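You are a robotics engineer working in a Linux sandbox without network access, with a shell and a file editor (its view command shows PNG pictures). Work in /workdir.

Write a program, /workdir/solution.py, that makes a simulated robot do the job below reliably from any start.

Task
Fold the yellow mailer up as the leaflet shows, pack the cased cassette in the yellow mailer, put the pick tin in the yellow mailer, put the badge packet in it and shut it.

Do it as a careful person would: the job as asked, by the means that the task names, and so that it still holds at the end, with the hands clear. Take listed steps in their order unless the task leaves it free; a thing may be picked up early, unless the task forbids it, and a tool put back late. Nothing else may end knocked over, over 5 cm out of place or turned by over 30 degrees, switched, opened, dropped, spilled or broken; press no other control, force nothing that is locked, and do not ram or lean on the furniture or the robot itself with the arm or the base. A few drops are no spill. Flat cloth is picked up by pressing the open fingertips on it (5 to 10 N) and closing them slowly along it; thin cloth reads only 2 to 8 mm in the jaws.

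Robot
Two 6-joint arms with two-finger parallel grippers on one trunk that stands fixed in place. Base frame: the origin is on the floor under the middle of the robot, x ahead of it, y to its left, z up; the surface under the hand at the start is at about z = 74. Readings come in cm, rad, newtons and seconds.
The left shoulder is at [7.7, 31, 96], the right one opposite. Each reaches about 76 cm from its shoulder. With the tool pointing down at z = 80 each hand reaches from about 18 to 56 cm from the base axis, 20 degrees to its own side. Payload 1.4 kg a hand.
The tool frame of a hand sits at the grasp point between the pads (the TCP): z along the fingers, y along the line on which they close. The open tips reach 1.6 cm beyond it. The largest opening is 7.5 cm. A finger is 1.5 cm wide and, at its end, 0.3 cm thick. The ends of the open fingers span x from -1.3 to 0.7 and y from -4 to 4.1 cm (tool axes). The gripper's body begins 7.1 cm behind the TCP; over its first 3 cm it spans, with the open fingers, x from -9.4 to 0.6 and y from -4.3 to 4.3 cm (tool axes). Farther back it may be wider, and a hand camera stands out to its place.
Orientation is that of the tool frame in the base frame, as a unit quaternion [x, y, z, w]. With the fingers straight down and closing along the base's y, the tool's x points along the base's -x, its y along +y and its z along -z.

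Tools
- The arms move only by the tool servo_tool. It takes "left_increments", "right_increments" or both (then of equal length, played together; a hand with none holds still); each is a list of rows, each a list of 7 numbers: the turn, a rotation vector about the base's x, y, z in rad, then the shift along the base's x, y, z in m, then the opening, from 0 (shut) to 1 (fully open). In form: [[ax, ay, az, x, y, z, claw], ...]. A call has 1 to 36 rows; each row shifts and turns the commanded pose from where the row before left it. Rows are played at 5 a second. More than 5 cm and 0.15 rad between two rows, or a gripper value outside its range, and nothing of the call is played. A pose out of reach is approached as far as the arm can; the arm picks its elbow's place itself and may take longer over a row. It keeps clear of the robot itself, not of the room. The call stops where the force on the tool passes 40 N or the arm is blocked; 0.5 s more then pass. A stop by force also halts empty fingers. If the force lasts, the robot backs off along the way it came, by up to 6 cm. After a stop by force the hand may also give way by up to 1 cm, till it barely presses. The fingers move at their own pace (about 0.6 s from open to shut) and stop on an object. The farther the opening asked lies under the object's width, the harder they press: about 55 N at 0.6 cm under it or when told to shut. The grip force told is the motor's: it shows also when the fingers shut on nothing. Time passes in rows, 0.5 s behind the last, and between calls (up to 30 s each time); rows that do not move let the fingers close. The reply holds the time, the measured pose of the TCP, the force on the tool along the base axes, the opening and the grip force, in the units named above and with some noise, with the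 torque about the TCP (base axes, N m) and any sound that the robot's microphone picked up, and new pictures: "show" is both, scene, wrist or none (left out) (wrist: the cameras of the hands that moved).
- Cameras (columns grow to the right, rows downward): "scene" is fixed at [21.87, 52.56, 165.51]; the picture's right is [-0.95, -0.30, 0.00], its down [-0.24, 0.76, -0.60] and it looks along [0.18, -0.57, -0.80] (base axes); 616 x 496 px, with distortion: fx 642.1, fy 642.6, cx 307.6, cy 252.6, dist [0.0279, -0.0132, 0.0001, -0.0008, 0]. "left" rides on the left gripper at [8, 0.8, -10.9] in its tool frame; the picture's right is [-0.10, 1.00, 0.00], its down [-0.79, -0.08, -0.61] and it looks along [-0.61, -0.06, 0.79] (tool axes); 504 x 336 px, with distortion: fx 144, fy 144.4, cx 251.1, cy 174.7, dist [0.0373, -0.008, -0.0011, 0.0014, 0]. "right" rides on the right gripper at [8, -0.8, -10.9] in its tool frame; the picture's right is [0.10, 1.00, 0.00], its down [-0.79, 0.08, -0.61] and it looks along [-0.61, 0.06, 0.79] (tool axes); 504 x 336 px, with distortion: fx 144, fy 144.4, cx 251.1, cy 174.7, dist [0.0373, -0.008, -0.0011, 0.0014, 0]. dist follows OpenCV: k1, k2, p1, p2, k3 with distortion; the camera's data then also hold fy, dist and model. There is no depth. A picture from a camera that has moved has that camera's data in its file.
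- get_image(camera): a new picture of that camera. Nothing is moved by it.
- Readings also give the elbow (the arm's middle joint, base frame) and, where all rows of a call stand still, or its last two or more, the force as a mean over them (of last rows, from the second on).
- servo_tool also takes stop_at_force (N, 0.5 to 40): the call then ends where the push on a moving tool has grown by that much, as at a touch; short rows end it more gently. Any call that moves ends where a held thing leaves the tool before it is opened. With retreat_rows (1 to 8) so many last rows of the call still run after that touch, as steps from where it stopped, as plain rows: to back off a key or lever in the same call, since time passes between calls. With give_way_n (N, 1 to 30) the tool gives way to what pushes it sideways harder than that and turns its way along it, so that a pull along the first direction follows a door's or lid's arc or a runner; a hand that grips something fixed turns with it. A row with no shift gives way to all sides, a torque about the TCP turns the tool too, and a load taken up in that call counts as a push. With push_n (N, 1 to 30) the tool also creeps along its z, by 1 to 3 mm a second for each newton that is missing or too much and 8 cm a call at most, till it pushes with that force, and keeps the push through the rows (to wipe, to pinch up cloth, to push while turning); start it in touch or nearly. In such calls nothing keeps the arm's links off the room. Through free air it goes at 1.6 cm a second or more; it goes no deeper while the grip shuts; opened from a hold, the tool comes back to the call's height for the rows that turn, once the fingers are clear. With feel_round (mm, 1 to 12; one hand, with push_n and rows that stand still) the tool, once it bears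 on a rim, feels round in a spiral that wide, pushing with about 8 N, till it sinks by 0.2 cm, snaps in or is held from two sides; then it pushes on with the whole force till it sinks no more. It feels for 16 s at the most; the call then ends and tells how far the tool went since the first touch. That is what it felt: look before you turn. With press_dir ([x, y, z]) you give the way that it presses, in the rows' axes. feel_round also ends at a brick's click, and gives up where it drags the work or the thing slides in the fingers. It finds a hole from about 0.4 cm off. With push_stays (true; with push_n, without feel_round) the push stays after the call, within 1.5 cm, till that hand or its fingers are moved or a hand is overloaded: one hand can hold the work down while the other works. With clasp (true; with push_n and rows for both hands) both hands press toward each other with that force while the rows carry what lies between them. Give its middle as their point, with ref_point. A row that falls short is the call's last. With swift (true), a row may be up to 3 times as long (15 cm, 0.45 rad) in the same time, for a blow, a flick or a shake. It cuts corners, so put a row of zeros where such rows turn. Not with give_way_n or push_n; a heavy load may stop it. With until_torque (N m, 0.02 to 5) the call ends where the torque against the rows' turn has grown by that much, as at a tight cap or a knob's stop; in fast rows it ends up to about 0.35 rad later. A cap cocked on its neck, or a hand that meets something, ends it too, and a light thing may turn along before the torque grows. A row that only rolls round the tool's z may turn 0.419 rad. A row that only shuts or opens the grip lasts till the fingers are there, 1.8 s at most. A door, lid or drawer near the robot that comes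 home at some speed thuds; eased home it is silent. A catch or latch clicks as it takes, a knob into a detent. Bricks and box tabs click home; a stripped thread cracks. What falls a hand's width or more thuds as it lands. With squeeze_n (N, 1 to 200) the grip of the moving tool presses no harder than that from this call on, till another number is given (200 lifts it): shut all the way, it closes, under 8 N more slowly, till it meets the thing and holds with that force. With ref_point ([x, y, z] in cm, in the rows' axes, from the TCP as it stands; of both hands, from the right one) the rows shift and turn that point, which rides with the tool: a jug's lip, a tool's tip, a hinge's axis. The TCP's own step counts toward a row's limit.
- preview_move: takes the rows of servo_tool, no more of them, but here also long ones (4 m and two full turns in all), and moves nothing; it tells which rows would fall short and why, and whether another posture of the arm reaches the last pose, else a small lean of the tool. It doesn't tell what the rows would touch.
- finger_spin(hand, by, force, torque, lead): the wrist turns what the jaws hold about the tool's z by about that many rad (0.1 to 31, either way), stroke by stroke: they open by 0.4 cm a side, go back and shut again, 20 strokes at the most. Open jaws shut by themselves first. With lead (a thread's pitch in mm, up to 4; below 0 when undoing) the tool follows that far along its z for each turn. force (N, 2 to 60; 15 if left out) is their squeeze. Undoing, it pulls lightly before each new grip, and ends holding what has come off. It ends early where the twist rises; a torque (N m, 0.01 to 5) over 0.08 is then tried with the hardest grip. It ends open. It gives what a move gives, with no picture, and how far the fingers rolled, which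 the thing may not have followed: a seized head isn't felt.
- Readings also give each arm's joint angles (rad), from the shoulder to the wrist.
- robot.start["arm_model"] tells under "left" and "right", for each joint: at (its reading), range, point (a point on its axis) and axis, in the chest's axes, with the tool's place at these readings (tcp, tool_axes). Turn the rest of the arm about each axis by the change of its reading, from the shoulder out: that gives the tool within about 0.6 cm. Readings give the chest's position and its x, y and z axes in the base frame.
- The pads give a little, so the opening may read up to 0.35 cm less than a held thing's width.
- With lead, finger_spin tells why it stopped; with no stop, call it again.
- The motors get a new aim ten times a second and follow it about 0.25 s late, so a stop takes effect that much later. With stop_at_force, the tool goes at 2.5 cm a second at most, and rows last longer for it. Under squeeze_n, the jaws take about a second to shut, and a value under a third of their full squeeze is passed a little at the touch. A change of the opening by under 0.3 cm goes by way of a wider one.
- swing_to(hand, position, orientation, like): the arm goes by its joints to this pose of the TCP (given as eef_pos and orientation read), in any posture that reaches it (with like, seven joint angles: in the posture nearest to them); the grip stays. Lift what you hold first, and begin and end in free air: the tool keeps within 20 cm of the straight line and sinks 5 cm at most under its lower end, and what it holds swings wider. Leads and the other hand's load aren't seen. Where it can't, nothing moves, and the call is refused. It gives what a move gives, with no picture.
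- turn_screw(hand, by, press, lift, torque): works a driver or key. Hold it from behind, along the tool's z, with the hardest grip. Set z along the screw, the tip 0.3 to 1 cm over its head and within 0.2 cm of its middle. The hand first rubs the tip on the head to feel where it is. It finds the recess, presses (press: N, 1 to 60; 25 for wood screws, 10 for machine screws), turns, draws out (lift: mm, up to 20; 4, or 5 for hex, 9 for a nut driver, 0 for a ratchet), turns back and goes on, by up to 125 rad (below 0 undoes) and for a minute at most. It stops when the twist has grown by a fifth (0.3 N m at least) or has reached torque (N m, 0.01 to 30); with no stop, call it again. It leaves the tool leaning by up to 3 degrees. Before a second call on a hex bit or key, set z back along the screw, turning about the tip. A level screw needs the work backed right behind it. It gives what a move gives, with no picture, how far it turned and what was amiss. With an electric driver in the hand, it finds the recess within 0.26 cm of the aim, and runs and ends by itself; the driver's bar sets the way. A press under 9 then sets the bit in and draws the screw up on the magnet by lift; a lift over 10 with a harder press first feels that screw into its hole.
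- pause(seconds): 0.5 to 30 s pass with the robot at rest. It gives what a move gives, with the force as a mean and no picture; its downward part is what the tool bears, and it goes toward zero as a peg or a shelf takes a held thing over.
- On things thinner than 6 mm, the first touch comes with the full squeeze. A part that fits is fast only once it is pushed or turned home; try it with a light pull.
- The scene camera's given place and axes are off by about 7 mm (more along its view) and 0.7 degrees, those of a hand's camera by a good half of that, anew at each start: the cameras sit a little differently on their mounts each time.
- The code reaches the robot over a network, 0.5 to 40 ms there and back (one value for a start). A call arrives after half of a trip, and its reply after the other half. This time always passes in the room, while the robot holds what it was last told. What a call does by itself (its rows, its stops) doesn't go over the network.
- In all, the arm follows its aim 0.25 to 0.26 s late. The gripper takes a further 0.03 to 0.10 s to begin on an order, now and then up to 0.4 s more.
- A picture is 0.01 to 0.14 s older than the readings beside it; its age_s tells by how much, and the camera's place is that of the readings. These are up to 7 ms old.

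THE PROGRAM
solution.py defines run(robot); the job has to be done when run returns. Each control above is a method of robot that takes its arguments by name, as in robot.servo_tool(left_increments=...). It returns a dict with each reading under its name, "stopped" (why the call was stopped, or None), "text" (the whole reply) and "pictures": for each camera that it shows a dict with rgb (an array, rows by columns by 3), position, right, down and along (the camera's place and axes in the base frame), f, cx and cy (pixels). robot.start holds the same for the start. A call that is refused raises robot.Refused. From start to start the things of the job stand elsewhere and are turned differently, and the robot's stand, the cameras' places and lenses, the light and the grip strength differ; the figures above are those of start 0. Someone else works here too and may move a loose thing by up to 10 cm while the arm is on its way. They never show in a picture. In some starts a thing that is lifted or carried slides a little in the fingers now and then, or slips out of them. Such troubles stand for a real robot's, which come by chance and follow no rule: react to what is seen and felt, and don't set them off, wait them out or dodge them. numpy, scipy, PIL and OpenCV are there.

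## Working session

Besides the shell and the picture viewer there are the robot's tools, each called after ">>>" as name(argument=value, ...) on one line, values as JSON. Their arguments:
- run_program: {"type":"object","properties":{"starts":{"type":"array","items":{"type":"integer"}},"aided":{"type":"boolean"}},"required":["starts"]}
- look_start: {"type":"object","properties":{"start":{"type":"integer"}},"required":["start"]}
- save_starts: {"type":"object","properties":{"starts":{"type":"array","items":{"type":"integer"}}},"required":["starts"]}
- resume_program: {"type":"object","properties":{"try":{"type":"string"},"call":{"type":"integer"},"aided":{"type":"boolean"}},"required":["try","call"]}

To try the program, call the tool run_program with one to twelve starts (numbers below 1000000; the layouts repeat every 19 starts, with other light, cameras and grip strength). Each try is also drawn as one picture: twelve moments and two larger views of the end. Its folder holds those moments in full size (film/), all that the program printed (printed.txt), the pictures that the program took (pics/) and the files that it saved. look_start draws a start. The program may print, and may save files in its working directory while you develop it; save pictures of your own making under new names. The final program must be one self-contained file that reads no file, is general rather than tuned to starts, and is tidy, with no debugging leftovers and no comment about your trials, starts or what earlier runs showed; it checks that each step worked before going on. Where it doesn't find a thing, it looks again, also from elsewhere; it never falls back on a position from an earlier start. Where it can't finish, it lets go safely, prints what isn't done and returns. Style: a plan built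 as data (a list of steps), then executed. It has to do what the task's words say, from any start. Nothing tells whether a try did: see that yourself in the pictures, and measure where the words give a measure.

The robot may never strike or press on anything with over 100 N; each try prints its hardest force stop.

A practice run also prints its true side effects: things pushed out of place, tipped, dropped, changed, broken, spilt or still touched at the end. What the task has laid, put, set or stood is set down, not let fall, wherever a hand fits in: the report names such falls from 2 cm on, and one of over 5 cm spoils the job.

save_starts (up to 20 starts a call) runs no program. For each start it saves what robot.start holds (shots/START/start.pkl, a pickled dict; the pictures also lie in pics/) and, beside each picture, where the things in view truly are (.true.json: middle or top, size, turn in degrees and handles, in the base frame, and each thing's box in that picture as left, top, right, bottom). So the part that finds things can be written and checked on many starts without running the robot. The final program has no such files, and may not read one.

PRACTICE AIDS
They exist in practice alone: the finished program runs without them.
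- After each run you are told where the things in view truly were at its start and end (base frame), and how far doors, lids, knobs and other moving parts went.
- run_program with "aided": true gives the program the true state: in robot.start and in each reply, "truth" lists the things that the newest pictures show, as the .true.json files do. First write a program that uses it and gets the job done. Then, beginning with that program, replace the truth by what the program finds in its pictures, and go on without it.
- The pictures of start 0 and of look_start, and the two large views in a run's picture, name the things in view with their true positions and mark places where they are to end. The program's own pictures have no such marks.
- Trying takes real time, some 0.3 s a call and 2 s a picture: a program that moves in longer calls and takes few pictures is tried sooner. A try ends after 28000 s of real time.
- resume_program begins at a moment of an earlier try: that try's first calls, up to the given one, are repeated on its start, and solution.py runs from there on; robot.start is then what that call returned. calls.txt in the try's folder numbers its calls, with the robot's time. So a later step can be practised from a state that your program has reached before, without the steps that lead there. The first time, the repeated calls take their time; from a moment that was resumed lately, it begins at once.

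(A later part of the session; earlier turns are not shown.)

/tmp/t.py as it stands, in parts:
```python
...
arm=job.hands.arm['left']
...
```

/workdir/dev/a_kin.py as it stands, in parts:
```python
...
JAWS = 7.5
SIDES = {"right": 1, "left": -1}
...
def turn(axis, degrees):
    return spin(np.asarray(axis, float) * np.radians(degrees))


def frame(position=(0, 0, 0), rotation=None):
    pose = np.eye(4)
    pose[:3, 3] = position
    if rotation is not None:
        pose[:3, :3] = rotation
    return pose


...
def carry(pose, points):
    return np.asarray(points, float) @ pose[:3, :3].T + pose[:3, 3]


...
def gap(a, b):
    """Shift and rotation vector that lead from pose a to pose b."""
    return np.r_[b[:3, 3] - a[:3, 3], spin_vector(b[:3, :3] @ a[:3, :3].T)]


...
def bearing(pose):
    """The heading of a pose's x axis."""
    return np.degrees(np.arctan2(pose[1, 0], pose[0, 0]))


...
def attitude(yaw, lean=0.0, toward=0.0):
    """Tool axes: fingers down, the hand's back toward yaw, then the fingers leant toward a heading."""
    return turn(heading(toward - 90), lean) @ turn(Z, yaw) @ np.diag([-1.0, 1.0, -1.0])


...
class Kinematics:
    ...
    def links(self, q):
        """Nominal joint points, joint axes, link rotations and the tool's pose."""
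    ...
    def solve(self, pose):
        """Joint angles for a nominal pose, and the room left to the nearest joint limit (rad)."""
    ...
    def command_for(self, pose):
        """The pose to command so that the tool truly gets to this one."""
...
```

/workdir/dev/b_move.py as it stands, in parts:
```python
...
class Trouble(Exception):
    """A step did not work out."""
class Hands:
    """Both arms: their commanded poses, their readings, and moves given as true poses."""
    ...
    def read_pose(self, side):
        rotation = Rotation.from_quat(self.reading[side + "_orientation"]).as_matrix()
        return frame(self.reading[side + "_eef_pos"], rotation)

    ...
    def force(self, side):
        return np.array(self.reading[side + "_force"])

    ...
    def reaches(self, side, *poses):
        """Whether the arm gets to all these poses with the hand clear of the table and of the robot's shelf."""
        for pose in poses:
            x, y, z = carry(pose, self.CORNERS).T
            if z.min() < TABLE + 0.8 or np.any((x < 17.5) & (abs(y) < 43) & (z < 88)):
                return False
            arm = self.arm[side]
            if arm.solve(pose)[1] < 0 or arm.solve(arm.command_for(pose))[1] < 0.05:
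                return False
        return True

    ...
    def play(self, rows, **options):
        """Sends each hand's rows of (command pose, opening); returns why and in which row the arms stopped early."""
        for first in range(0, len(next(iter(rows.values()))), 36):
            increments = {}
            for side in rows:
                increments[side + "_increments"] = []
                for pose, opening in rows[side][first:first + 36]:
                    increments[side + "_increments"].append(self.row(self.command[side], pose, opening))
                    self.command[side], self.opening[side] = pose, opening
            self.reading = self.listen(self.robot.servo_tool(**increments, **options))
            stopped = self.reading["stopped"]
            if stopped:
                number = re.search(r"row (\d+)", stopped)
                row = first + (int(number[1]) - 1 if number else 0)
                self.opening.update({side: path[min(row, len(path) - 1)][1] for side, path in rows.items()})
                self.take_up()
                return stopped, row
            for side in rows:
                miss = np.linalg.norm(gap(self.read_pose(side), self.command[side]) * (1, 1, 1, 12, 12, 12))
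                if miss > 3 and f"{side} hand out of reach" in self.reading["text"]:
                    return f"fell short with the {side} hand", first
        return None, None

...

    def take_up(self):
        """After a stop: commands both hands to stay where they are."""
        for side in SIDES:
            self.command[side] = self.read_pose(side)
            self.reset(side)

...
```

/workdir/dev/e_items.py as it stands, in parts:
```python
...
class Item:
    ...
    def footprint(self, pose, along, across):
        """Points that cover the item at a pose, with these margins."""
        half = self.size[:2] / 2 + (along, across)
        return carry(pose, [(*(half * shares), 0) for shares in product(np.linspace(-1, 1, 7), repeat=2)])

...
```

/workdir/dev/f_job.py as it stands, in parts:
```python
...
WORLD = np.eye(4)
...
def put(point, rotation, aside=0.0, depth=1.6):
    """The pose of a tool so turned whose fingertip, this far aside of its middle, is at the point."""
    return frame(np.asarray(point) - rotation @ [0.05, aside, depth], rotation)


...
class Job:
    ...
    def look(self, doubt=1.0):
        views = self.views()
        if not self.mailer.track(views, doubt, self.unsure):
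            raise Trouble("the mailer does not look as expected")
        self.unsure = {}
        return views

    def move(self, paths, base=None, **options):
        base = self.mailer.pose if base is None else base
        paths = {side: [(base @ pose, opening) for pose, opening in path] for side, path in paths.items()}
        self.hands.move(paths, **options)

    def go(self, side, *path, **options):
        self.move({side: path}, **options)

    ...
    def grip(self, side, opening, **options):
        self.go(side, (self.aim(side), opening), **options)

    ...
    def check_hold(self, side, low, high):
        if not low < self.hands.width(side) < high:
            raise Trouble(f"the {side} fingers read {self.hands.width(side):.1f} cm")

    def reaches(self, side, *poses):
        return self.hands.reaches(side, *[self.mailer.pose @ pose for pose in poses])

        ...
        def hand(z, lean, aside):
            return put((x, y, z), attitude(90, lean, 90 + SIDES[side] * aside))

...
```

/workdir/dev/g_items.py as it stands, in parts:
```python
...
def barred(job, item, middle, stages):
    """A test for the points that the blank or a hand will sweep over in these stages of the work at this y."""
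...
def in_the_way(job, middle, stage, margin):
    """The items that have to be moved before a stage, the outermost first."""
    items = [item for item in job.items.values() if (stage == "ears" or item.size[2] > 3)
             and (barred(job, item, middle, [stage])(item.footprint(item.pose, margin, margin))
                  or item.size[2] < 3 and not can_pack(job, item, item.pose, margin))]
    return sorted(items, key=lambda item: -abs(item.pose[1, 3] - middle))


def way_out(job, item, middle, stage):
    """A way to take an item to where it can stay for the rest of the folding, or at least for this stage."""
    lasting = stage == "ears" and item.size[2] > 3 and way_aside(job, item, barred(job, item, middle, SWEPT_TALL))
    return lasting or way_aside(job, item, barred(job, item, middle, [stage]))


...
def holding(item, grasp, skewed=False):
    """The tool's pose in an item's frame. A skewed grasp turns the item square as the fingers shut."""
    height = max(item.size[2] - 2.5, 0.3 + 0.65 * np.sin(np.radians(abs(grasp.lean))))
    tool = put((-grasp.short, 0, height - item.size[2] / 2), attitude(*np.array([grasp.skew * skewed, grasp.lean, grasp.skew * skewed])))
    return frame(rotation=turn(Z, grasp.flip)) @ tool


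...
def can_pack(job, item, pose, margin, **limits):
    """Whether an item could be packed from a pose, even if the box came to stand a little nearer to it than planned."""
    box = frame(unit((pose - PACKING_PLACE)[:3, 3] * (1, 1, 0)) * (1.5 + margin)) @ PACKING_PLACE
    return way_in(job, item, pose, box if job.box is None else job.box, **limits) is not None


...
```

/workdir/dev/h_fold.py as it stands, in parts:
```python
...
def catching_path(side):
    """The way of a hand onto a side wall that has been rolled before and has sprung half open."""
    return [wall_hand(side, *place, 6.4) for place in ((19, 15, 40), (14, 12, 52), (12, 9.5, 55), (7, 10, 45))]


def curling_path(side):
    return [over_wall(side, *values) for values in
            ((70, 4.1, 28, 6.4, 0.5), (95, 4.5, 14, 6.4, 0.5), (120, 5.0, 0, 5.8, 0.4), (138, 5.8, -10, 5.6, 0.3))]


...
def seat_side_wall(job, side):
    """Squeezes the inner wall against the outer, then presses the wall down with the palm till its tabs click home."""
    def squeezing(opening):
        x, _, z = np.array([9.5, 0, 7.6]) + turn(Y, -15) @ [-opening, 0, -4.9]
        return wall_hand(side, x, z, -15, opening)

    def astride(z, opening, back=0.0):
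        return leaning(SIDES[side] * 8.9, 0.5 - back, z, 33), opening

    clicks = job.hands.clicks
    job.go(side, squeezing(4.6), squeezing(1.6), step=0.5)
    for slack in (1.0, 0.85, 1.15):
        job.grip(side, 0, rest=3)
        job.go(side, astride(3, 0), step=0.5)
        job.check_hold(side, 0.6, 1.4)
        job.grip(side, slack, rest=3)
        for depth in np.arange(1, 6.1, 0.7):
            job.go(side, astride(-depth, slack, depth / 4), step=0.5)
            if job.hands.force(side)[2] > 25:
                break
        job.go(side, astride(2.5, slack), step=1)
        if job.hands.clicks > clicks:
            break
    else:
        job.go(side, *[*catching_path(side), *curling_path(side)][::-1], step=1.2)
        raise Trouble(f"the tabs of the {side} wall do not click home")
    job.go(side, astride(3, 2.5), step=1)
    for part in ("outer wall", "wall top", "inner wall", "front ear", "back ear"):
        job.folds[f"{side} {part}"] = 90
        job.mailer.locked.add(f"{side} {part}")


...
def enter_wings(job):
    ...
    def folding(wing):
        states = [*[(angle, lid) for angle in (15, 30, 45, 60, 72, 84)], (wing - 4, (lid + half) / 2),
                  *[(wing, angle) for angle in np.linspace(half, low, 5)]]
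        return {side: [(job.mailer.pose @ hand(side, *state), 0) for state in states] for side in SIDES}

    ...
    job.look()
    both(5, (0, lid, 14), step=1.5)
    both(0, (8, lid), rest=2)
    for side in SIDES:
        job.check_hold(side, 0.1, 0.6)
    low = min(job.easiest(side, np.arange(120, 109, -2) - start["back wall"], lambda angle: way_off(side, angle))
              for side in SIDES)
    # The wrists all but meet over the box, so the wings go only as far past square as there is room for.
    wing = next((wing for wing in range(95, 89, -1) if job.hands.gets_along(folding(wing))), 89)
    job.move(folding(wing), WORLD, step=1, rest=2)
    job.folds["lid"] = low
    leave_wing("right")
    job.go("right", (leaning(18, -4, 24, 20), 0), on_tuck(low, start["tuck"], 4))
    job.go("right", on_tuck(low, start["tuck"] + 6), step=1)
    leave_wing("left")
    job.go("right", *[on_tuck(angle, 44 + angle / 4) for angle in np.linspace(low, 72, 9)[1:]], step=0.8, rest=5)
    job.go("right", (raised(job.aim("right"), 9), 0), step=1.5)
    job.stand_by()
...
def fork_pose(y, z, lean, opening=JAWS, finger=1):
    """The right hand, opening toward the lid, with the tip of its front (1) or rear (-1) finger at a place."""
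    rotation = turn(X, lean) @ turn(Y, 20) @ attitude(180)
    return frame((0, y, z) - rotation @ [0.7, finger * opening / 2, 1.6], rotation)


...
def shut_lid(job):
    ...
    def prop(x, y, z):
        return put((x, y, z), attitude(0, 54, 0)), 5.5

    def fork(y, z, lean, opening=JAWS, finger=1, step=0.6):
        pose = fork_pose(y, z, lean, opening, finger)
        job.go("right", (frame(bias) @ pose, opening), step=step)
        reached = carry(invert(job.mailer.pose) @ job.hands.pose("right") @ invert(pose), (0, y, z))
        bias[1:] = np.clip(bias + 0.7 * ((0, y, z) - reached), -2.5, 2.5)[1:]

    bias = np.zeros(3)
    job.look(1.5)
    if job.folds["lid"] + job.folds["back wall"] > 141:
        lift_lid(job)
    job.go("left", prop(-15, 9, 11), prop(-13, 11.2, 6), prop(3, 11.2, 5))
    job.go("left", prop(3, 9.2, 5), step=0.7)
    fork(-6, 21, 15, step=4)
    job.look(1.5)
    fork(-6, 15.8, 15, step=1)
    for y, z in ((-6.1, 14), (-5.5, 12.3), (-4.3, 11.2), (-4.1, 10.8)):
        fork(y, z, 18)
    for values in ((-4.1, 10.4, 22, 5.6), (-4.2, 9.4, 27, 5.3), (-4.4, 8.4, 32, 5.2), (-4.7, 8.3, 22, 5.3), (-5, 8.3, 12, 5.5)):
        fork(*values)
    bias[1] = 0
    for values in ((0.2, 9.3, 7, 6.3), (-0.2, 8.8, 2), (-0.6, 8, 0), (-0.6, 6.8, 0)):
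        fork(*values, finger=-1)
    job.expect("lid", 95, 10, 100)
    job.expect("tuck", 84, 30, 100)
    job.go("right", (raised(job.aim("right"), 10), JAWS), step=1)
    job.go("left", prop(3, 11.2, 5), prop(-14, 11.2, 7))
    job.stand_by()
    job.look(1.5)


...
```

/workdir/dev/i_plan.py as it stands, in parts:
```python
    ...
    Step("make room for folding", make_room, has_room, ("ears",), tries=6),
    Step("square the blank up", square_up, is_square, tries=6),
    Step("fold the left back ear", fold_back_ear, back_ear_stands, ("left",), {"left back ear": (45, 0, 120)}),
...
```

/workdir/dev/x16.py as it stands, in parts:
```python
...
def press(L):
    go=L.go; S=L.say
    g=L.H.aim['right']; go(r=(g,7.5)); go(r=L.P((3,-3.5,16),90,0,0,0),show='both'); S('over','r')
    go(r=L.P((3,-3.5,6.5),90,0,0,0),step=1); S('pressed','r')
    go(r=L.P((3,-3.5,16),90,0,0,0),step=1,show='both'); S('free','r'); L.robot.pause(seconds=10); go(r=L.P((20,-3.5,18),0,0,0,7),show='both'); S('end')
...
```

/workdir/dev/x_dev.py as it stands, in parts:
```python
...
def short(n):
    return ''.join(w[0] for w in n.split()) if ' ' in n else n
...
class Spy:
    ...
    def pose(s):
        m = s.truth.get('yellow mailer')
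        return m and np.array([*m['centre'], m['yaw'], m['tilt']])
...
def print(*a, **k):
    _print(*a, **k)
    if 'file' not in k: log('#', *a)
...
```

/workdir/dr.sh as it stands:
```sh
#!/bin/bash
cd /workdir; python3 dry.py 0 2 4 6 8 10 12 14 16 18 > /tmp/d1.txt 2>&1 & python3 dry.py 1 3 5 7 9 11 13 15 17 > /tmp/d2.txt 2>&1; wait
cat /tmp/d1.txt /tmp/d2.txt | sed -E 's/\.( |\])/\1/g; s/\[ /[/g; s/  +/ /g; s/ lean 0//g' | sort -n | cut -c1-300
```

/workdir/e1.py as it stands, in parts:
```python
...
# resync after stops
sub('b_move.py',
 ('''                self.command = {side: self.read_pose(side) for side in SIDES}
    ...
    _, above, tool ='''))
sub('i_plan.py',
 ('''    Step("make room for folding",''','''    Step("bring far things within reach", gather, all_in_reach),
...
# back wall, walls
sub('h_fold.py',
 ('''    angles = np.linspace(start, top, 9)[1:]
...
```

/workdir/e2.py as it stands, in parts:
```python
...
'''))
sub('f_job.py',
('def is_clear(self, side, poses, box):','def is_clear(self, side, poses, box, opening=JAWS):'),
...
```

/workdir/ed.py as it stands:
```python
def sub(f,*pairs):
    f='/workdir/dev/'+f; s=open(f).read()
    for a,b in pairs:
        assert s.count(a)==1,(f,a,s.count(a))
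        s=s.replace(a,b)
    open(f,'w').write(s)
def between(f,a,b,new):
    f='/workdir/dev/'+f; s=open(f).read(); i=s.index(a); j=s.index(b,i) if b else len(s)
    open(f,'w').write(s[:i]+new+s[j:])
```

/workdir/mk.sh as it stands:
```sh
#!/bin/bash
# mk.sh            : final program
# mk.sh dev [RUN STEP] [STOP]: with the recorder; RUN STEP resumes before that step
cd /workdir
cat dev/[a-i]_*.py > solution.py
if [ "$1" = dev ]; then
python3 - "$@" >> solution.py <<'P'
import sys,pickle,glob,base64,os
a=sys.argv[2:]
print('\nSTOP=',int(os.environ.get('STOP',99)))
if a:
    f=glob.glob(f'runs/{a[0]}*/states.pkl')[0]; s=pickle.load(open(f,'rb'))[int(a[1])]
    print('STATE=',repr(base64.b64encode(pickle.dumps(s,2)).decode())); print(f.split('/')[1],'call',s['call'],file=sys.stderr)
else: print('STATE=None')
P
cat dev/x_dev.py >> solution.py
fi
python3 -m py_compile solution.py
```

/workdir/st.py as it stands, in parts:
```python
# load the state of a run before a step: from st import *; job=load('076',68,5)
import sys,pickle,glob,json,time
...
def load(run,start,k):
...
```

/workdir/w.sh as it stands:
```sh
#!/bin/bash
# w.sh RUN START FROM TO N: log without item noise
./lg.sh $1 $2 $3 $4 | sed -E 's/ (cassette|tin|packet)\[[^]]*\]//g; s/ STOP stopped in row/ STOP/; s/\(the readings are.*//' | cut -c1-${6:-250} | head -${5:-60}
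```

>>> run_program(starts=[191], aided=true)

```text
start 191: the program ran to its end; ended at 4 s after 52 calls; force stops 0; side effects: none; picture: runs/091_start191/film.png
truly, at the start (base frame, cm): yellow mailer middle [42.7, 8.6, 74.1], turned -105.0 degrees; cased cassette middle [43.9, -31.1, 77.4], turned 5.0 degrees; yellow mailer inside top [43.1, 8.5, 74.3], turned -105.0 degrees; pick tin middle [57.3, 37.4, 74.8], turned 33.0 degrees; badge packet middle [36.1, 37.6, 74.8], turned -1.0 degrees; yellow mailer right front ear middle [30.7, -0.3, 74.1], turned to -0.0 degrees (shut 90.0, open 0.0); red plug middle [34.4, 52.1, 74.6], turned 0.0 degrees; yellow plug middle [37.4, 51.8, 74.6], turned 0.0 degrees; yellow mailer right wall top middle [38.5, -7.8, 74.1], turned to 0.0 degrees (shut 90.0, open 0.0); yellow mailer right outer wall middle [39.5, -3.9, 74.1], turned to -0.0 degrees (shut 90.0, open 0.0); yellow mailer right inner wall middle [37.5, -11.6, 74.1], turned to 0.0 degrees (shut 90.0, open 0.0); blue plug middle [40.4, 47.7, 74.6], turned 0.0 degrees; yellow mailer front wall middle [33.5, 11.0, 74.1], turned to -0.0 degrees (shut 90.0, open 0.0); purple plug middle [43.4, 46.1, 74.6], turned 0.0 degrees; yellow mailer right back ear middle [48.9, -5.0, 74.1], turned to 0.0 degrees (shut 90.0, open 0.0); modular synthesiser middle [53.3, 66.5, 77.1], turned -90.0 degrees
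truly, at the end (base frame, cm): yellow mailer middle [42.7, 8.6, 74.1], turned -105.0 degrees; cased cassette middle [43.9, -31.1, 77.4], turned 5.0 degrees; yellow mailer inside top [43.1, 8.5, 74.3], turned -105.0 degrees; pick tin middle [57.3, 37.4, 74.8], turned 33.0 degrees; badge packet middle [36.1, 37.6, 74.8], turned -1.0 degrees; yellow mailer left front ear middle [36.6, 22.3, 74.1], turned to -0.0 degrees (shut 90.0, open 0.0); yellow mailer front wall middle [33.5, 11.0, 74.1], turned to -0.0 degrees (shut 90.0, open 0.0); yellow mailer left outer wall middle [46.0, 21.2, 74.1], turned to -0.0 degrees (shut 90.0, open 0.0); yellow mailer right inner wall middle [37.5, -11.6, 74.1], turned to 0.0 degrees (shut 90.0, open 0.0); yellow mailer left wall top middle [47.0, 25.1, 74.1], turned to 0.0 degrees (shut 90.0, open 0.0); yellow mailer right wall top middle [38.5, -7.8, 74.1], turned to 0.0 degrees (shut 90.0, open 0.0); yellow mailer left inner wall middle [48.0, 28.9, 74.1], turned to 0.0 degrees (shut 90.0, open 0.0); yellow mailer right front ear middle [30.7, -0.3, 74.1], turned to -0.0 degrees (shut 90.0, open 0.0); yellow mailer left back ear middle [54.8, 17.5, 74.1], turned to 0.0 degrees (shut 90.0, open 0.0); yellow mailer right outer wall middle [39.5, -3.9, 74.1], turned to -0.0 degrees (shut 90.0, open 0.0); yellow mailer back wall middle [52.0, 6.2, 74.1], turned to -0.0 degrees (shut 90.0, open 0.0)
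truly, parts that move: yellow mailer right front ear turns from 90 (shut) to 0 (open) degrees: -0 at the start, -0 to -0 on the way, -0 at the end; yellow mailer right wall top turns from 90 (shut) to 0 (open) degrees: 0 at the start, 0 to 0 on the way, 0 at the end; yellow mailer right outer wall turns from 90 (shut) to 0 (open) degrees: -0 at the start, -0 to -0 on the way, -0 at the end; yellow mailer right inner wall turns from 90 (shut) to 0 (open) degrees: 0 at the start, 0 to 0 on the way, 0 at the end; yellow mailer front wall turns from 90 (shut) to 0 (open) degrees: -0 at the start, -0 to -0 on the way, -0 at the end; yellow mailer right back ear turns from 90 (shut) to 0 (open) degrees: 0 at the start, 0 to 0 on the way, 0 at the end; yellow mailer left front ear turns from 90 (shut) to 0 (open) degrees: -0 at the start, -0 to -0 on the way, -0 at the end; yellow mailer left outer wall turns from 90 (shut) to 0 (open) degrees: -0 at the start, -0 to -0 on the way, -0 at the end
{} 2
{'px': 2} 4
{'px': 1} 8
{'px': 0} 8
{'fx': 1} 4
{'fx': 2} 8
{'tilt': 25} 3
{'tilt': 30} 6
{'pl': 58} 3
{'pl': 62} 6
{'ph': -8} 4
{'ph': -15} 6
{'px': 2, 'pl': 58, 'tilt': 25} 8
{'px': 1.5, 'pl': 57, 'ph': -6} 8
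{'shift': -3} 2
{'shift': 2} 2
```

```bash
cd /workdir && cat > t80.py <<'E'
from st import *
for run,s in (('090',191),('090',179)):
  job=load(run,s,23)
  for ph,pl,px,ya in [(0,54,3,11.2),(-8,56,2.7,10.8),(-12,56,2.7,10.6),(-12,54,2.5,10.6)]:
    bad=[]
    for x in (39,41.5,43,44):
      for y in (-3.5,-1,1.5):
        for yaw in (-96,-90,-84):
            job.mailer.pose=frame((x,y,74),turn(Z,yaw))
            pr=lambda x,y,z: put((x,y,z),attitude(ph,pl,ph))
            if not job.reaches('left',pr(-15,9,11),pr(-13,ya,6),pr(px,ya,5),pr(px,8.4,5)): bad.append((x,y,yaw))
    print(ph,pl,px,len(bad),bad)
E
python3 t80.py
```

```text
0 54 3 1 [(44, -3.5, -96)]
-8 56 2.7 7 [(41.5, 1.5, -96), (43, -3.5, -96), (43, -1, -96), (43, 1.5, -96), (44, -3.5, -96), (44, -1, -96), (44, 1.5, -96)]
-12 56 2.7 14 [(39, 1.5, -96), (41.5, -3.5, -96), (41.5, -1, -96), (41.5, 1.5, -96), (43, -3.5, -96), (43, -3.5, -90), (43, -1, -96), (43, 1.5, -96), (44, -3.5, -96), (44, -3.5, -90), (44, -1, -96), (44, -1, -90), (44, 1.5, -96), (44, 1.5, -90)]
-12 54 2.5 13 [(41.5, -3.5, -96), (41.5, -1, -96), (41.5, 1.5, -96), (43, -3.5, -96), (43, -3.5, -90), (43, -1, -96), (43, 1.5, -96), (44, -3.5, -96), (44, -3.5, -90), (44, -1, -96), (44, -1, -90), (44, 1.5, -96), (44, 1.5, -90)]
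0 54 3 1 [(44, -3.5, -96)]
-8 56 2.7 7 [(41.5, 1.5, -96), (43, -3.5, -96), (43, -1, -96), (43, 1.5, -96), (44, -3.5, -96), (44, -1, -96), (44, 1.5, -96)]
-12 56 2.7 14 [(39, 1.5, -96), (41.5, -3.5, -96), (41.5, -1, -96), (41.5, 1.5, -96), (43, -3.5, -96), (43, -3.5, -90), (43, -1, -96), (43, 1.5, -96), (44, -3.5, -96), (44, -3.5, -90), (44, -1, -96), (44, -1, -90), (44, 1.5, -96), (44, 1.5, -90)]
-12 54 2.5 14 [(39, 1.5, -96), (41.5, -3.5, -96), (41.5, -1, -96), (41.5, 1.5, -96), (43, -3.5, -96), (43, -3.5, -90), (43, -1, -96), (43, 1.5, -96), (44, -3.5, -96), (44, -3.5, -90), (44, -1, -96), (44, -1, -90), (44, 1.5, -96), (44, 1.5, -90)]
```

```bash
cd /workdir && cat > /tmp/e.py <<'E'
exec(open('/workdir/ed.py').read())
sub('f_job.py', ('''    def move(self, paths, base=None, **options):
        base = self.mailer.pose if base is None else base
        paths = {side: [(base @ pose, opening) for pose, opening in path] for side, path in paths.items()}
        self.hands.move(paths, **options)
''', '''    def in_world(self, paths, base=None):
        base = self.mailer.pose if base is None else base
        return {side: [(base @ pose, opening) for pose, opening in path] for side, path in paths.items()}

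    def move(self, paths, base=None, **options):
        self.hands.move(self.in_world(paths, base), **options)

    def gets_along(self, paths):
        return self.hands.gets_along(self.in_world(paths))
'''))
sub('h_fold.py',
("[(job.mailer.pose @ hand(side, *state), 0) for state in states]", "[(hand(side, *state), 0) for state in states]"),
("if job.hands.gets_along(folding(wing))), 89)", "if job.gets_along(folding(wing))), 89)"),
("job.move(folding(wing), WORLD, step=1, rest=2)", "job.move(folding(wing), step=1, rest=2)"),
("turn(Y, 20) @ attitude(180)", "turn(Y, 26) @ attitude(180)"),
('''    bias = np.zeros(3)
    job.look(1.5)
''', '''    def leaves_room(x):
        way = [(fork_pose(y, z, 16), JAWS) for y, z in ((-5, 21), (-4.5, 18), (-4, 15), (-2, 13), (-0.5, 11))]
        return job.gets_along({"right": way, "left": [prop(x, 8.5, 5)] * len(way)})

    bias = np.zeros(3)
    job.look(1.5)
'''),
('''    job.go("left", prop(-15, 9, 11), prop(-13, 11.2, 6), prop(3, 11.2, 5))
    job.go("left", prop(3, 9.2, 5), step=0.7)
''', '''    across = next(filter(leaves_room, (3, 2, 1)), 0)
    job.go("left", prop(-15, 9, 11), prop(-13, 11.2, 6), prop(across, 11.2, 5))
    job.go("left", prop(across, 9.2, 5), step=0.7)
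'''),
('''job.go("left", prop(3, 11.2, 5), prop(-14, 11.2, 7))''', '''job.go("left", prop(across, 11.2, 5), prop(-14, 11.2, 7))'''),
)
between('h_fold.py', '''    clicks = job.hands.clicks
    job.go(side, squeezing''', '''    job.go(side, astride(3, 2.5), step=1)''', '''    def press(slack):
        job.grip(side, slack, rest=3)
        for depth in np.arange(1, 6.1, 0.7):
            job.go(side, astride(-depth, slack, depth / 4), step=0.5)
            if job.hands.force(side)[2] > 25:
                break
        job.go(side, astride(2.5, slack), step=1)

    clicks = job.hands.clicks
    job.go(side, squeezing(4.6), squeezing(1.6), step=0.5)
    for slack in (1.0, 0.85, 1.15):
        job.grip(side, 0, rest=3)
        job.go(side, astride(3, 0), step=0.5)
        job.check_hold(side, 0.6, 1.4)
        press(slack)
        if job.hands.clicks > clicks:
            break
    else:
        job.go(side, *[*catching_path(side), *curling_path(side)][::-1], step=1.2)
        raise Trouble(f"the tabs of the {side} wall do not click home")
    press(1.4)
''')
E
python3 /tmp/e.py; ./mk.sh dev 090_start189 16; ./w.sh 090 184 3 3 60 230; ./w.sh 090 178 4 4 150 200 | tail -42
```

```text
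== 3 make room for folding call 23 t 14
24 1381>1005 L[-28 -15.5 7.6] d[0 0.1 -0.2] F[0 0 1] w7.51
 FIT badge packet pics..19 0.87 [22 33.1 74.8 -147.7] size[7 5 1.6] err[0.1 -0.6 0 -1.7]
26 1460>1390 L[-27.8 -15.6 6.5] d[0 0.1 -0.2] F[1 -3 2] w7.51
27 1391>1403 L[-27.8 -15.4 4.6] d[0.1 -0.1 -0.2] F[-1 0 1] w7.51
28 1391>1403 L[-27.8 -15.4 2.6] d[0.1 -0.1 -0.2] F[1 1 1] w7.51
29 1391>1403 L[-27.8 -15.4 0.7] d[0.1 -0.1 -0.3] F[1 -1 4] w7.51
30 1460>1394 L[-27.8 -15.3 0.8] d[0 -0.2 -0.4] F[2 -1 4] w4.83 g26
31 1460>1395 L[-27.6 -15.4 4.2] d[-0.1 0 0.2] F[-1 0 -3] w4.83 g26
32 1424>1412 L[-28.1 -14.1 4.4] d[0 0 0] F[-2 2 -2] w4.83 g26
33 1414>1403 L[-28.1 -14.1 4.4] d[0 0 0] F[-1 1 0] w4.83 g26
34 1414>1403 L[-28.2 -14 2.5] d[0.1 -0.1 -0.1] F[0 0 1] w4.83 g26
35 1414>1403 L[-28.1 -14 0.7] d[0 -0.1 -0.3] F[0 1 4] w4.83 g26
36 1425>1419 L[-28 -14 0.6] d[-0.1 0 -0.2] F[0 0 2] w5.87
37 1425>1420 L[-27.9 -14 0.6] d[-0.2 0 3.8] F[0 0 0] w5.87 !left hand out of reach, row 1 (row 1: the arm would meet the robot's body; short by 1.2 cm
# Trouble (make room for folding): the arms fell short with the left hand.
38 2152>2140 R[25.4 17.8 22.3] d[0 0 0] F[0 1 0] w7.50
39 2152>2140 L[-28.1 -13.8 0.2] d[0.2 -0.3 0.4] F[-2 -1 0] w6.87 STOP 3 (left hand): the force on the tool passed its lim
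40 274>2252 R[25.4 17.8 22.3] d[0 0 0] F[1 1 0] w7.50
# Trouble while letting go: the arms stopped in row 3 (left hand): the force on the tool passed its limit at 45 N 
# Not yet done: make room for folding.
41 1381>1005 L[-23.9 15.9 7.2] d[0.1 0 0.2] F[-1 0 0] w7.41
 FIT pick tin pics..20 0.86 [50.9 19.8 74.8 118.5] size[7.1 4.7 1.6] err[0.5 -0.5 0 2.5]
43 1460>1390 L[-24 16.1 6.5] d[0.4 0 -0.1] F[0 -10 -1] w7.41
44 1391>1403 L[-23.9 16.2 4.6] d[0.3 -0.1 -0.1] F[0 1 1] w7.41
45 1391>1403 L[-23.7 16.3 2.5] d[0.1 -0.2 -0.1] F[-1 -1 1] w7.41
46 1391>1403 L[-23.8 16.3 0.6] d[0.2 -0.2 -0.2] F[1 -2 1] w7.41
47 1460>1394 L[-23.8 16.2 0.3] d[0.2 -0.1 0.1] F[1 -4 2] w4.62 g26
48 1460>1395 L[-23.7 16 3.6] d[0.1 0.1 0.8] F[1 -1 -1] w4.62 g26
49 1424>1412 L[-32.1 19.3 4] d[-0.1 0 0.4] F[-1 11 -2] w4.62 g26
50 1414>1403 L[-32.1 19.2 4] d[-0.1 0 0.5] F[0 1 -1] w4.62 g26
51 1414>1403 L[-32.1 19.4 2.4] d[-0.1 -0.1 0] F[0 4 0] w4.62 g26
52 1414>1403 L[-32 19.5 0.6] d[-0.1 -0.2 -0.1] F[-3 9 0] w4.62 g27
53 1425>1419 L[-32 19.5 0.6] d[-0.2 -0.2 -0.1] F[0 0 0] w5.64
54 1425>1420 L[-32.1 19.2 3.7] d[-0.1 0 0.8] F[1 0 -1] w5.64
55 1462>1063 L[-19.7 -0.2 16.7] d[0 -0.2 0.3] F[0 2 0] w3.99
 SEARCH pick tin pics..22 0.90 [56.8 27 74.8 79.1] size[7.1 4.7 1.6] err[0.4 -0.4 0 0.1]
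116 1282>1063 R[19 0 17.1] d[0.2 -0.2 0] F[-1 2 -1] w4.00 L[-21.5 -9.6 16.9] d[-0.2 -0.3 0.1] F[2 3 1] w3.98
 LOOK7 pics..49 ok 0.92/515 0.2s M[39.2 -7.6 74 -108.6] err[1 -0.1 0.4] 
# Not yet done: square the blank up.
 LOOK8 pics..52 ok 0.92/515 0.2s M[39.3 -7.6 74 -108.6] err[1.1 -0.1 0.4] 
123 1276 R[12.2 0 12] d[-0.2 0.1 0] F[1 -2 0] L[-15.6 0.1 11.7] d[-0.4 -0.1 0.3] F[-1 -8 -1]
 LOOK9 pics..55 ok 0.67/402 0.2s M[39.3 -7.6 73.9 -108.7] err[1.1 -0.1 0.3] 
127 1278 R[11.9 0.2 2.2] d[0.1 -0.1 -0.2] F[3 -3 3] L[-15.8 0.9 2.3] d[-0.3 -0.8 -0.2] F[0 2 2]
128 1279 R[12 0.1 0.2] d[0 0 -1.4] F[3 -3 8] L[-15.9 0.8 0.4] d[-0.1 -0.7 -1.6] F[1 5 7]
129 1280>1041 R[12 0.1 0.2] d[0 -0.1 -1.4] F[2 -2 9] L[-15.7 0.6 0.5] d[-0.3 -2.4 -1.5] F[-1 6 5]
130 1280>1041 R[11.9 0 0.2] d[-0.1 -0.3 -1.4] F[2 2 9] L[-16 -1.6 0.4] d[-0.2 -3.8 -1.4] F[0 6 3]
131 1280>1041 R[11.8 -0.1 0.2] d[-0.2 -0.5 -1.4] F[3 2 8] L[-15.7 -4.9 0.3] d[-0.2 -3.9 -1.3] F[1 9 4] M[37.6 -7.2 74.1 -106 0]
132 1280>1041 R[11.7 -0.3 0.2] d[-0.4 -0.6 -1.3] F[1 3 10] L[-15.4 -7.3 0.3] d[-0.3 -4 -1.3] F[-1 6 5] M[37.1 -6.9 74.1 -104 0]
133 1280>1041 R[11.4 -0.4 0.2] d[-0.5 -0.7 -1.3] F[4 1 9] L[-15.1 -9.5 0.2] d[-0.4 -4 -1.2] F[-2 4 4] M[36.6 -6.5 74.2 -101 0]
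134 1280>1041 R[11.2 -0.6 0.2] d[-0.8 -0.8 -1.3] F[2 4 8] L[-14.8 -11.8 -0.1] d[-0.5 -3.7 -1] F[-1 4 5]
135 1280>1041 R[11.4 -0.7 0.3] d[-1.5 -1.1 -1.5] F[-1 0 0] L[-14.6 -11.9 -0.1] d[-0.3 -5.3 -1] F[0 0 -1] M[36.1 -6.2 74.2 -99 0] STOP 2 (left hand): the force on the tool passed its lim
136 274>2252 R[11.5 -0.7 0.3] d[0 0 0] F[0 0 0]
137 274>2252 L[-14.5 -11.9 0] d[-0.1 -0.1 -0.1] F[0 5 -2]
# Trouble (square the blank up): the arms stopped in row 2 (left hand): the force on the tool passed its limit at 40 N 
138 2152>2140 R[11.5 -0.7 0.3] d[0 0 0] F[0 0 0] w2.98
139 2152>2143 R[11.4 -0.8 4] d[-0.1 0 0.3] F[-2 2 -2] w2.98
140 2152>2140 L[-14.6 -11.9 0] d[0 0 0] F[0 0 0] w3.03 M[36.2 -6.9 74.2 -98 0]
141 2152>2143 L[-14.8 -12.6 3.7] d[0.1 0.1 0.2] F[0 0 -3] w3.03
142 2144>1063 R[20 1.3 17.3] d[0.1 -0.2 -0.2] F[0 -1 -1] w4.00 L[-19.6 -12.2 16.8] d[-0.1 -0.2 0.1] F[1 3 1] w3.99
143 274>2252 R[20.1 1 17] d[0 0 0] F[-1 1 0] w4.00
144 274>2252 L[-19.6 -12.5 16.7] d[-0.1 0.1 0.2] F[0 -1 -2] w3.99
 LOOK10 pics..58 ok 0.87/485 0.2s M[37.2 -7 74 -98.1] err[1 -0.1 -0.1] 
# Not yet done: square the blank up.
 LOOK11 pics..61 ok 0.87/485 0.2s M[37.2 -7 74 -98.1] err[1 -0.1 -0.1] 
151 1276 R[12 0.1 12.1] d[0 0 -0.1] F[2 -3 0] L[-12.2 0.4 12.2] d[0.2 -0.3 -0.2] F[-4 -10 -2]
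 LOOK12 pics..64 ok 0.87/422 0.2s M[37.1 -7 74.1 -98.1] err[0.9 -0.1 -0.1] 
155 1278 R[12.1 0.5 2.5] d[-0.1 -0.5 -0.5] F[-1 0 2] L[-12.1 0.4 2.2] d[0 -0.4 -0.2] F[-1 3 1]
156 1279 R[12.1 0.4 0] d[-0.1 -0.3 -1.2] F[1 -1 9] L[-12.2 0.5 0.2] d[0.2 -0.4 -1.4] F[-3 -6 7]
157 1280>1041 R[12 0.3 0] d[-0.2 -0.4 -1.3] F[1 0 11] L[-12.1 0.4 0.2] d[-0.1 -1.2 -1.4] F[0 4 6]
158 1280>1041 R[12 0.3 0.1] d[-0.4 -0.7 -1.3] F[1 3 10] L[-12.1 0.2 0.2] d[-0.2 -2.6 -1.3] F[0 5 3]
159 1280>1041 R[11.9 0.2 0.1] d[-0.7 -1 -1.3] F[1 6 8] L[-12 -1.4 0.2] d[-0.5 -3.1 -1.3] F[0 6 4]
160 1280>1041 R[11.6 -0.1 0.1] d[-0.8 -1.2 -1.3] F[2 6 7] L[-12.1 -2.8 0.1] d[-0.8 -3.3 -1.3] F[2 8 4] M[35.4 -6.5 74.1 -96 0]
161 1280>1041 R[11.3 -0.2 0.1] d[-1 -1.4 -1.3] F[4 3 8] L[-12.2 -4 0.1] d[-1 -3.4 -1.2] F[1 4 5]
162 1280>1041 R[11 -0.5 0.1] d[-1 -1.4 -1.4] F[4 4 9] L[-12.5 -4.9 0.1] d[-1.1 -3.5 -1.2] F[1 6 4] M[34.6 -6 74.1 -93 0]
163 1280>1041 R[10.8 -0.6 0.1] d[-1.1 -1.5 -1.4] F[3 3 8] L[-12.6 -5.7 0] d[-1.1 -3.7 -1.2] F[1 5 5]
164 1280>1050 R[11 -0.5 0] d[-0.3 -0.3 -1.3] F[1 -2 7] L[-12.6 -5.4 0] d[-0.2 -0.7 -1.3] F[-2 -3 8]
165 1282>1063 R[21.2 -0.8 17.1] d[-0.1 -0.2 -0.1] F[-1 2 1] w3.99 L[-20.9 -0.8 16.8] d[-0.1 -0.2 0.2] F[3 3 0] w3.99
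 LOOK13 pics..67 ok 0.90/422 0.2s M[35.2 -5.8 74 -92] err[0.9 -0.1 0] 090_start189 call 290
```

```bash
cd /workdir && grep -h -A1 'out of reach' runs/090_start*/log.txt runs/088_start1{54,55,56,57,58,60,61,62,63,69,72}/log.txt | sed -E 's/ (cassette|tin|packet)\[[^]]*\]//g; s/\. / /g; s/\.\]/]/g; s/ +/ /g; s/\[ /[/g; s/ \]/]/g; s/ F\[[^]]*\]//g; s/ w[0-9.]+//g; s/hand out of reach/OOR/; s/the arm would meet/meet/; s/^[0-9]+ t[0-9]+ //' | grep -v '^--' | cut -c1-210 | head -70
```

```text
shut_lid:2064>fork:2050 R[-0.2 -2.2 12.7] lag[-0.5 1.9 -0.3] | lid=57 tuck=82 !right OOR, row 3 (row 3: meet the other arm; short by 0.4 cm a
shut_lid:2064>fork:2050 R[-0.2 -2.2 12.7] lag[-0.5 3.1 -0.9] !right OOR, row 1 (row 1: meet the other arm; short by 0.5 cm a
# Trouble (shut the lid): the arms fell short with the right hand.
shut_lid:2064>fork:2050 R[-0.4 -2.3 12.8] lag[-0.2 2 -0.4] | tuck=84 !right OOR, row 3 (row 3: meet the other arm; short by 0.4 cm a
shut_lid:2064>fork:2050 R[-0.4 -2.3 12.8] lag[-0.2 3.2 -1] !right OOR, row 1 (row 1: meet the other arm; short by 0.5 cm a
# Trouble (shut the lid): the arms fell short with the right hand.
set_down:1425>release:1420 L[-27.9 -14 0.6] lag[-0.2 0 3.8] !left OOR, row 1 (row 1: meet the robot's body; short by 1.2 cm
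# Trouble (make room for folding): the arms fell short with the left hand.
pick_up:1391>descend:1403 L[-36.8 -16 2.4] lag[0.1 0 -2.1] !left OOR, row 1 (row 1: meet the robot's body; short by 1.0 cm
# Trouble (pack the badge packet): the fingers do not get down beside the badge packet.
shut_lid:2064>fork:2050 R[-0.7 -1.6 12.2] lag[0.1 2.1 -0.1] g1 !right OOR, row 2 (row 2: meet the other arm; short by 0.4 cm a
shut_lid:2066>fork:2050 R[-0.9 -1.6 11.2] lag[0.2 1.8 0.3] g1 | tuck=106
shut_lid:2062>fork:2050 R[-0.8 -1.8 19] lag[0.1 -0.9 -1.8] !right OOR, row 4 (row 4: meet the other arm; short by 1.0 cm a
shut_lid:2064>fork:2050 R[-0.8 -1.8 19] lag[0.1 -1.5 -4.8] !right OOR, row 1 (row 1: meet the other arm; short by 0.5 cm a
# Trouble (shut the lid): the arms fell short with the right hand.
shut_lid:2064>fork:2050 R[-0.5 -2.2 13.1] lag[-0.2 1.6 -1] | lid=52 tuck=84 !right OOR, row 3 (row 3: meet the other arm; short by 0.5 cm a
shut_lid:2064>fork:2050 R[-0.5 -2.2 13.1] lag[-0.2 2.8 -1.9] !right OOR, row 1 (row 1: meet the other arm; short by 0.4 cm a
# Trouble (shut the lid): the arms fell short with the right hand.
shut_lid:2061 R[-0.1 -3 11.5] lag[0.2 -0 -8.5] !right OOR, row 3 (row 3: meet the other arm; short by 1.0 cm a
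# Trouble (shut the lid): the arms fell short with the right hand.
roll_wall:1862>seat_side_wa:1822 L[-7.9 0.9 3.5] lag[-2 -0.3 -0.9] | liw=48 !left OOR, row 3 (row 3: meet the other arm; short by 0.4 cm an
roll_wall:1862>seat_side_wa:1824 L[-8.7 0.9 3.8] lag[-1.3 -0.3 -1.2] g50 | lwt=67 liw=112 M[36.1 -7.8 74.2 -83 0]
shut_lid:2061 R[-0.1 -2.9 9.2] lag[0 -0 -6.2] !right OOR, row 5 (row 5: meet the other arm; short by 0.6 cm a
# Trouble (shut the lid): the arms fell short with the right hand.
shut_lid:2061 R[-0.4 -2.9 11.3] lag[0.3 -0.1 -8.3] !right OOR, row 3 (row 3: meet the other arm; short by 0.8 cm a
# Trouble (shut the lid): the arms fell short with the right hand.
shut_lid:2051>fork:2037 R[-0.6 -1.9 12.6] lag[-0.1 1.3 -0.7] | lid=56 tuck=89 !right OOR, row 4 (row 4: meet the other arm; short by 0.5 cm a
shut_lid:2051>fork:2037 R[-0.6 -1.9 12.6] lag[-0.1 2.3 -1.2] !right OOR, row 1 (row 1: meet the other arm; short by 0.6 cm a
shut_lid:2053>fork:2037 R[-0.7 -2 11.3] lag[0 2.3 -0.8] g1 | lid=61 tuck=102
shut_lid:2061 R[-0.2 -4.3 10.9] lag[0.1 1.3 -7.8] !right OOR, row 4 (row 4: meet the other arm; short by 0.4 cm a
# Trouble (shut the lid): the arms fell short with the right hand.
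roll_wall:1862>seat_side_wa:1822 L[-7.9 1.5 3.2] lag[-2 -0.9 -0.6] | liw=51 !left OOR, row 3 (row 3: meet the other arm; short by 0.4 cm an
roll_wall:1862>seat_side_wa:1824 L[-8.1 1.9 3.6] lag[-1.8 -1.3 -1.1] g51 | lwt=66 rfe=95 liw=114 rbe=89 M[36.5 0 74.8 -86 6]
take_box:1883>take_side_wa:1752 L[-8.8 1.1 9.2] lag[-0.2 1.5 -5.7] !left OOR, row 2 (row 2: meet the robot's body; short by 0.4 cm
# Trouble (set the box in the middle): the arms fell short with the left hand.
take_box:1883>take_side_wa:1752 L[-8.9 1.2 9.2] lag[-0.1 1.4 -5.7] !left OOR, row 2 (row 2: meet the robot's body; short by 0.4 cm
# Trouble (set the box in the middle): the arms fell short with the left hand.
take_box:1883>take_side_wa:1752 L[-8.9 1.1 9.2] lag[-0.1 1.5 -5.7] !left OOR, row 2 (row 2: meet the robot's body; short by 0.4 cm
# Trouble (set the box in the middle): the arms fell short with the left hand.
take_box:1883>take_side_wa:1752 L[-8.9 1.2 9.2] lag[-0.1 1.4 -5.7] !left OOR, row 2 (row 2: meet the robot's body; short by 0.5 cm
# Trouble (set the box in the middle): the arms fell short with the left hand.
take_box:1883>take_side_wa:1752 L[-8.9 1 9.1] lag[-0.1 1.6 -5.6] !left OOR, row 2 (row 2: meet the robot's body; short by 0.5 cm
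# Trouble (set the box in the middle): the arms fell short with the left hand.
```

```bash
cd /workdir && ./w.sh 090 184 20 20 40 200 | head -30; cat > t81.py <<'E'
from st import *
job=load('090',184,3)
it=job.items['badge packet']
print(it.pose[:3,3],bearing(it.pose), job.middle, job.mailer.pose[:3,3], job.room.near)
print([i.name for i in in_the_way(job,job.middle,'ears',0.5)])
print('barred',barred(job,it,job.middle,['ears'])(it.footprint(it.pose,.5,.5)),'can_pack',can_pack(job,it,it.pose,.5))
g,place=way_out(job,it,job.middle,'ears'); print(g,place[:3,3],bearing(place))
for p in (it.pose,place):
    tool=p@holding(it,g)
    c=carry(tool,Hands.CORNERS); print(c[np.argsort(c[:,0])[:4]], tool[:3,:3].round(2), job.hands.arm['left'].command_for(tool)[:3,3]-tool[:3,3])
    print(job.hands.arm['left'].links(job.hands.arm['left'].solve(tool)[0])[0])
E
python3 t81.py
```

```text
== 20 pack the badge packet call 418 t 530
 SEARCH badge packet pics..153 0.63 [24.1 31.1 74.8 0] size[7 5 1.6] err[0.2 -1.9 0 -84]
421 1381>1005 L[-34.5 -15.2 7.3] d[0.1 0 0] F[0 -1 0] w7.50
 FIT badge packet pics..154 0.87 [23.8 32.6 74.8 83.1] size[7 5 1.6] err[-0.1 -0.4 0 -0.9]
423 1381>1005 L[-36 -15.5 7.2] d[0 0 -0.1] F[1 1 0] w7.50
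 FIT badge packet pics..155 0.88 [23.8 32.5 74.8 83.8] size[7 5 1.6] err[-0.1 -0.5 0 -0.2]
425 1460>1390 L[-35.9 -15.6 6.2] d[0.1 0.1 -0.2] F[-1 0 1] w7.50
426 1391>1403 L[-36 -15.5 4.3] d[0.1 0 -0.2] F[0 0 1] w7.50
427 1391>1403 L[-36 -15.4 2.2] d[0.1 -0.1 -0.1] F[0 0 1] w7.50
428 1391>1403 L[-35.9 -15.5 0.1] d[0.1 0 -0.1] F[-1 0 2] w7.50
429 1460>1394 L[-35.9 -15.5 0.1] d[0 0 0] F[0 0 0] w4.89 g20
430 1460>1395 L[-35.9 -15.6 4] d[0 0 0.1] F[-2 3 -4] w4.89 g21
431 1424>1412 L[-36.5 -15.7 4] d[0.2 -0.1 0] F[0 3 -2] w4.89 g20
432 1414>1403 L[-36.4 -15.7 4] d[0.2 -0.2 0.1] F[0 2 -1] w4.89 g21
433 1414>1403 L[-36.4 -15.7 2.1] d[0.1 -0.1 0] F[0 0 1] w4.89 g20
434 1414>1403 L[-36.3 -15.8 0.1] d[0.1 0 -0.1] F[0 1 2] w4.89 g21
435 1425>1419 L[-36.4 -15.8 0.1] d[0.2 0 0] F[1 0 1] w5.87
436 1425>1420 L[-36.4 -15.9 3.8] d[0.2 0.1 0.3] F[0 1 -2] w5.87
437 1462>1063 L[-21.4 -5.5 16.9] d[0 0.1 0] F[-1 0 -1] w3.97
 SEARCH badge packet pics..157 0.74 [24.1 33.1 74.8 101.5] size[7 5 1.6] err[0.6 -0.7 0 1.5]
440 1381>1005 L[-36.6 -15.2 7.5] d[0.1 -0.1 -0.2] F[1 1 1] w7.46
 FIT badge packet pics..158 0.91 [23.4 33.4 74.8 100.7] size[7 5 1.6] err[-0.1 -0.4 0 0.7]
442 1490>1390 L[-36.9 -15.9 6.3] d[0.1 -0.1 0] F[2 0 1] w7.46
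443 1391>1403 L[-36.8 -15.9 4.3] d[0.1 0 0] F[-1 0 1] w7.46
444 1391>1403 L[-36.8 -16 2.4] d[0 0.1 -0.1] F[1 -1 1] w7.46
445 1391>1403 L[-36.8 -16 2.4] d[0.1 0 -2.1] F[0 0 2] w7.46 !left hand out of reach, row 1 (row 1: the arm would meet the robot's body; short by 1.0 cm
# Trouble (pack the badge packet): the fingers do not get down beside the badge packet.
446 2152>2140 R[20.5 -5.6 17.2] d[0.1 0 0] F[0 1 0] w4.98
447 2152>2140 L[-36.8 -16.1 4.3] d[0 0.1 -1.9] F[0 0 0] w7.46
448 2152>2143 L[-35.6 -15.9 8.1] d[0.1 0.1 -1.9] F[-2 3 -2] w7.46
[22.1 33.3 74.8] -144.7859086816848 0 [28.4  2.  74. ] 17.37308291973016
['badge packet', 'pick tin']
barred False can_pack False
Grasp(skew=0, short=0, lean=-20, flip=180) [23.5 33.  74.8] -80.0
[[17.  32.1 88.2]
 [17.7 32.6 90.7]
 [19.  33.5 87.3]
 [19.3 28.9 88.2]] [[-0.8 -0.6 -0.3]
 [-0.5  0.8 -0.2]
 [ 0.3 -0.  -0.9]] [-0.3  0.3  0.4]
[[  6.   30.   91.9]
 [  7.9  30.7  96. ]
 [ 20.6  35.5 118.6]
 [ 32.9  40.2  97.1]
 [ 34.1  40.6  88.8]
 [ 29.6  38.6  86.8]]
[[17.  44.9 82.2]
 [17.2 43.9 79.5]
 [18.  46.6 92.3]
 [18.7 35.7 85.6]] [[ 0.2 -1.   0.1]
 [-0.9 -0.2 -0.3]
 [ 0.3 -0.  -0.9]] [-0.2  0.1  0.3]
[[  6.   30.   91.9]
 [  7.5  31.3  96. ]
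 [ 15.   37.6 120.5]
 [ 22.7  44.1  97.4]
 [ 24.6  45.8  89.4]
 [ 21.9  42.1  86.8]]
```

```bash
cd /workdir && cat > /tmp/e.py <<'E'
exec(open('/workdir/ed.py').read())
sub('b_move.py', ("(abs(y) < 43)", "(abs(y) < 48)"),
('''            for side in rows:
                miss = np.linalg.norm(gap(self.read_pose(side), self.command[side]) * (1, 1, 1, 12, 12, 12))
                if miss > 3 and f"{side} hand out of reach" in self.reading["text"]:
                    return f"fell short with the {side} hand", first
''', '''            short = {side: np.linalg.norm(gap(self.read_pose(side), self.command[side]) * (1, 1, 1, 12, 12, 12))
                     for side in rows if f"{side} hand out of reach" in self.reading["text"]}
            if short:
                self.take_up(*short)
                if max(short.values()) > 3:
                    return f"fell short with the {max(short, key=short.get)} hand", first
'''),
('''    def take_up(self):
        """After a stop: commands both hands to stay where they are."""
        for side in SIDES:
''', '''    def take_up(self, *sides):
        """After a stop: commands the hands to stay where they are."""
        for side in sides or SIDES:
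'''))
sub('i_plan.py', ("is_square, tries=6", "is_square, tries=8"))
E
python3 /tmp/e.py; ./dr.sh 2>&1 | tail -22 | cut -c1-200; STOP=18 ./mk.sh dev 090_start189 16
```

```text
0 x 22.5 1813 real mid -6 [3cas [45 -39]->[36 -39]] [3tin [65 20]->[60 17] lean 40] [7cas [36 -39]->[49 -36]] 
1 x 30.0 1750 real mid 2 [3cas [44 -31]->[37 -30]] [7cas [37 -30]->[53 -30] lean 15] 
2 x 30.0 1932 real DRAW[69 10] mid -6 [3cas [56 -41]->[37 -40] lean 15] [3tin [47 21]->[37 26]] [3pac [63 12]->[60 14] lean 40] [7cas [37 -41]->[51 -38]] 
3 x 16.0 1809 real mid -6 [3pac [37 21]->[51 25]] [3tin [40 9]->[58 17]] 3:room l -4.8
4 x 15.0 1830 real mid -6 [3cas [52 -38]->[32 -39] lean 15] [3pac [28 20]->[51 25]] [3tin [49 8]->[56 17] lean 15] [7cas [33 -39]->[49 -38]] 
5 x 21.5 1737 real mid -6 [3pac [51 20]->[51 26]] [7cas [35 -38]->[52 -36]] 
6 x 17.75 1808 real mid -4 [3cas [50 -36]->[34 -38]] [3tin [27 22]->[28 30]] [7cas [34 -38]->[48 -34]] 
7 x 26.5 1796 real mid -6 [3tin [45 19]->[33 27]] [3pac [34 5]->[58 20]] 
8 x 29.5 1769 real mid 2 [3cas [57 -31]->[36 -32] lean 30] [7cas [37 -32]->[55 -27]] 
9 x 25.0 1748 real mid -6 [3pac [42 17]->[31 26]] [3tin [51 10]->[58 21] lean 15] 
10 x 15.5 1793 real mid 2 [3cas [44 -30]->[31 -30]] [3pac [34 33]->[34 33]] [7cas [31 -30]->[49 -30]] 
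11 x 22.0 1858 real mid -4 [3cas [49 -35]->[36 -36]] [3tin [42 25]->[43 27]] [3pac [33 21]->[30 26]] [7cas [36 -36]->[52 -33]] 
12 x 20.5 1773 real mid -2 [3cas [41 -32]->[36 -34]] [7cas [36 -34]->[52 -32]] 
13 x 17.37308291973016 1779 real mid 0 [3pac [22 34]->[24 32] lean 20] [3tin [50 20]->[56 27]] 
14 x 30.5 1867 real DRAW[70 14] mid -4 [3pac [51 26]->[51 27]] [3tin [62 14]->[59 18] lean 40] [7cas [47 -42]->[49 -42]] 
15 x 21.5 1749 real mid 2 [3pac [39 22]->[30 32]] [3tin [56 13]->[59 21] lean 30] 
16 x 30.0 1752 real mid -6 [3tin [47 18]->[59 22] lean 15] [3pac [38 5]->[60 14] lean 30] 
17 x 15.697900488255772 1769 real mid 0 [3pac [33 25]->[51 30]] [3tin [21 13]->[54 20] lean 20] 
18 x 16.5 1734 real mid -4 [3tin [38 18]->[51 27]] [3pac [51 8]->[56 17] lean 15] 090_start189 call 290
```

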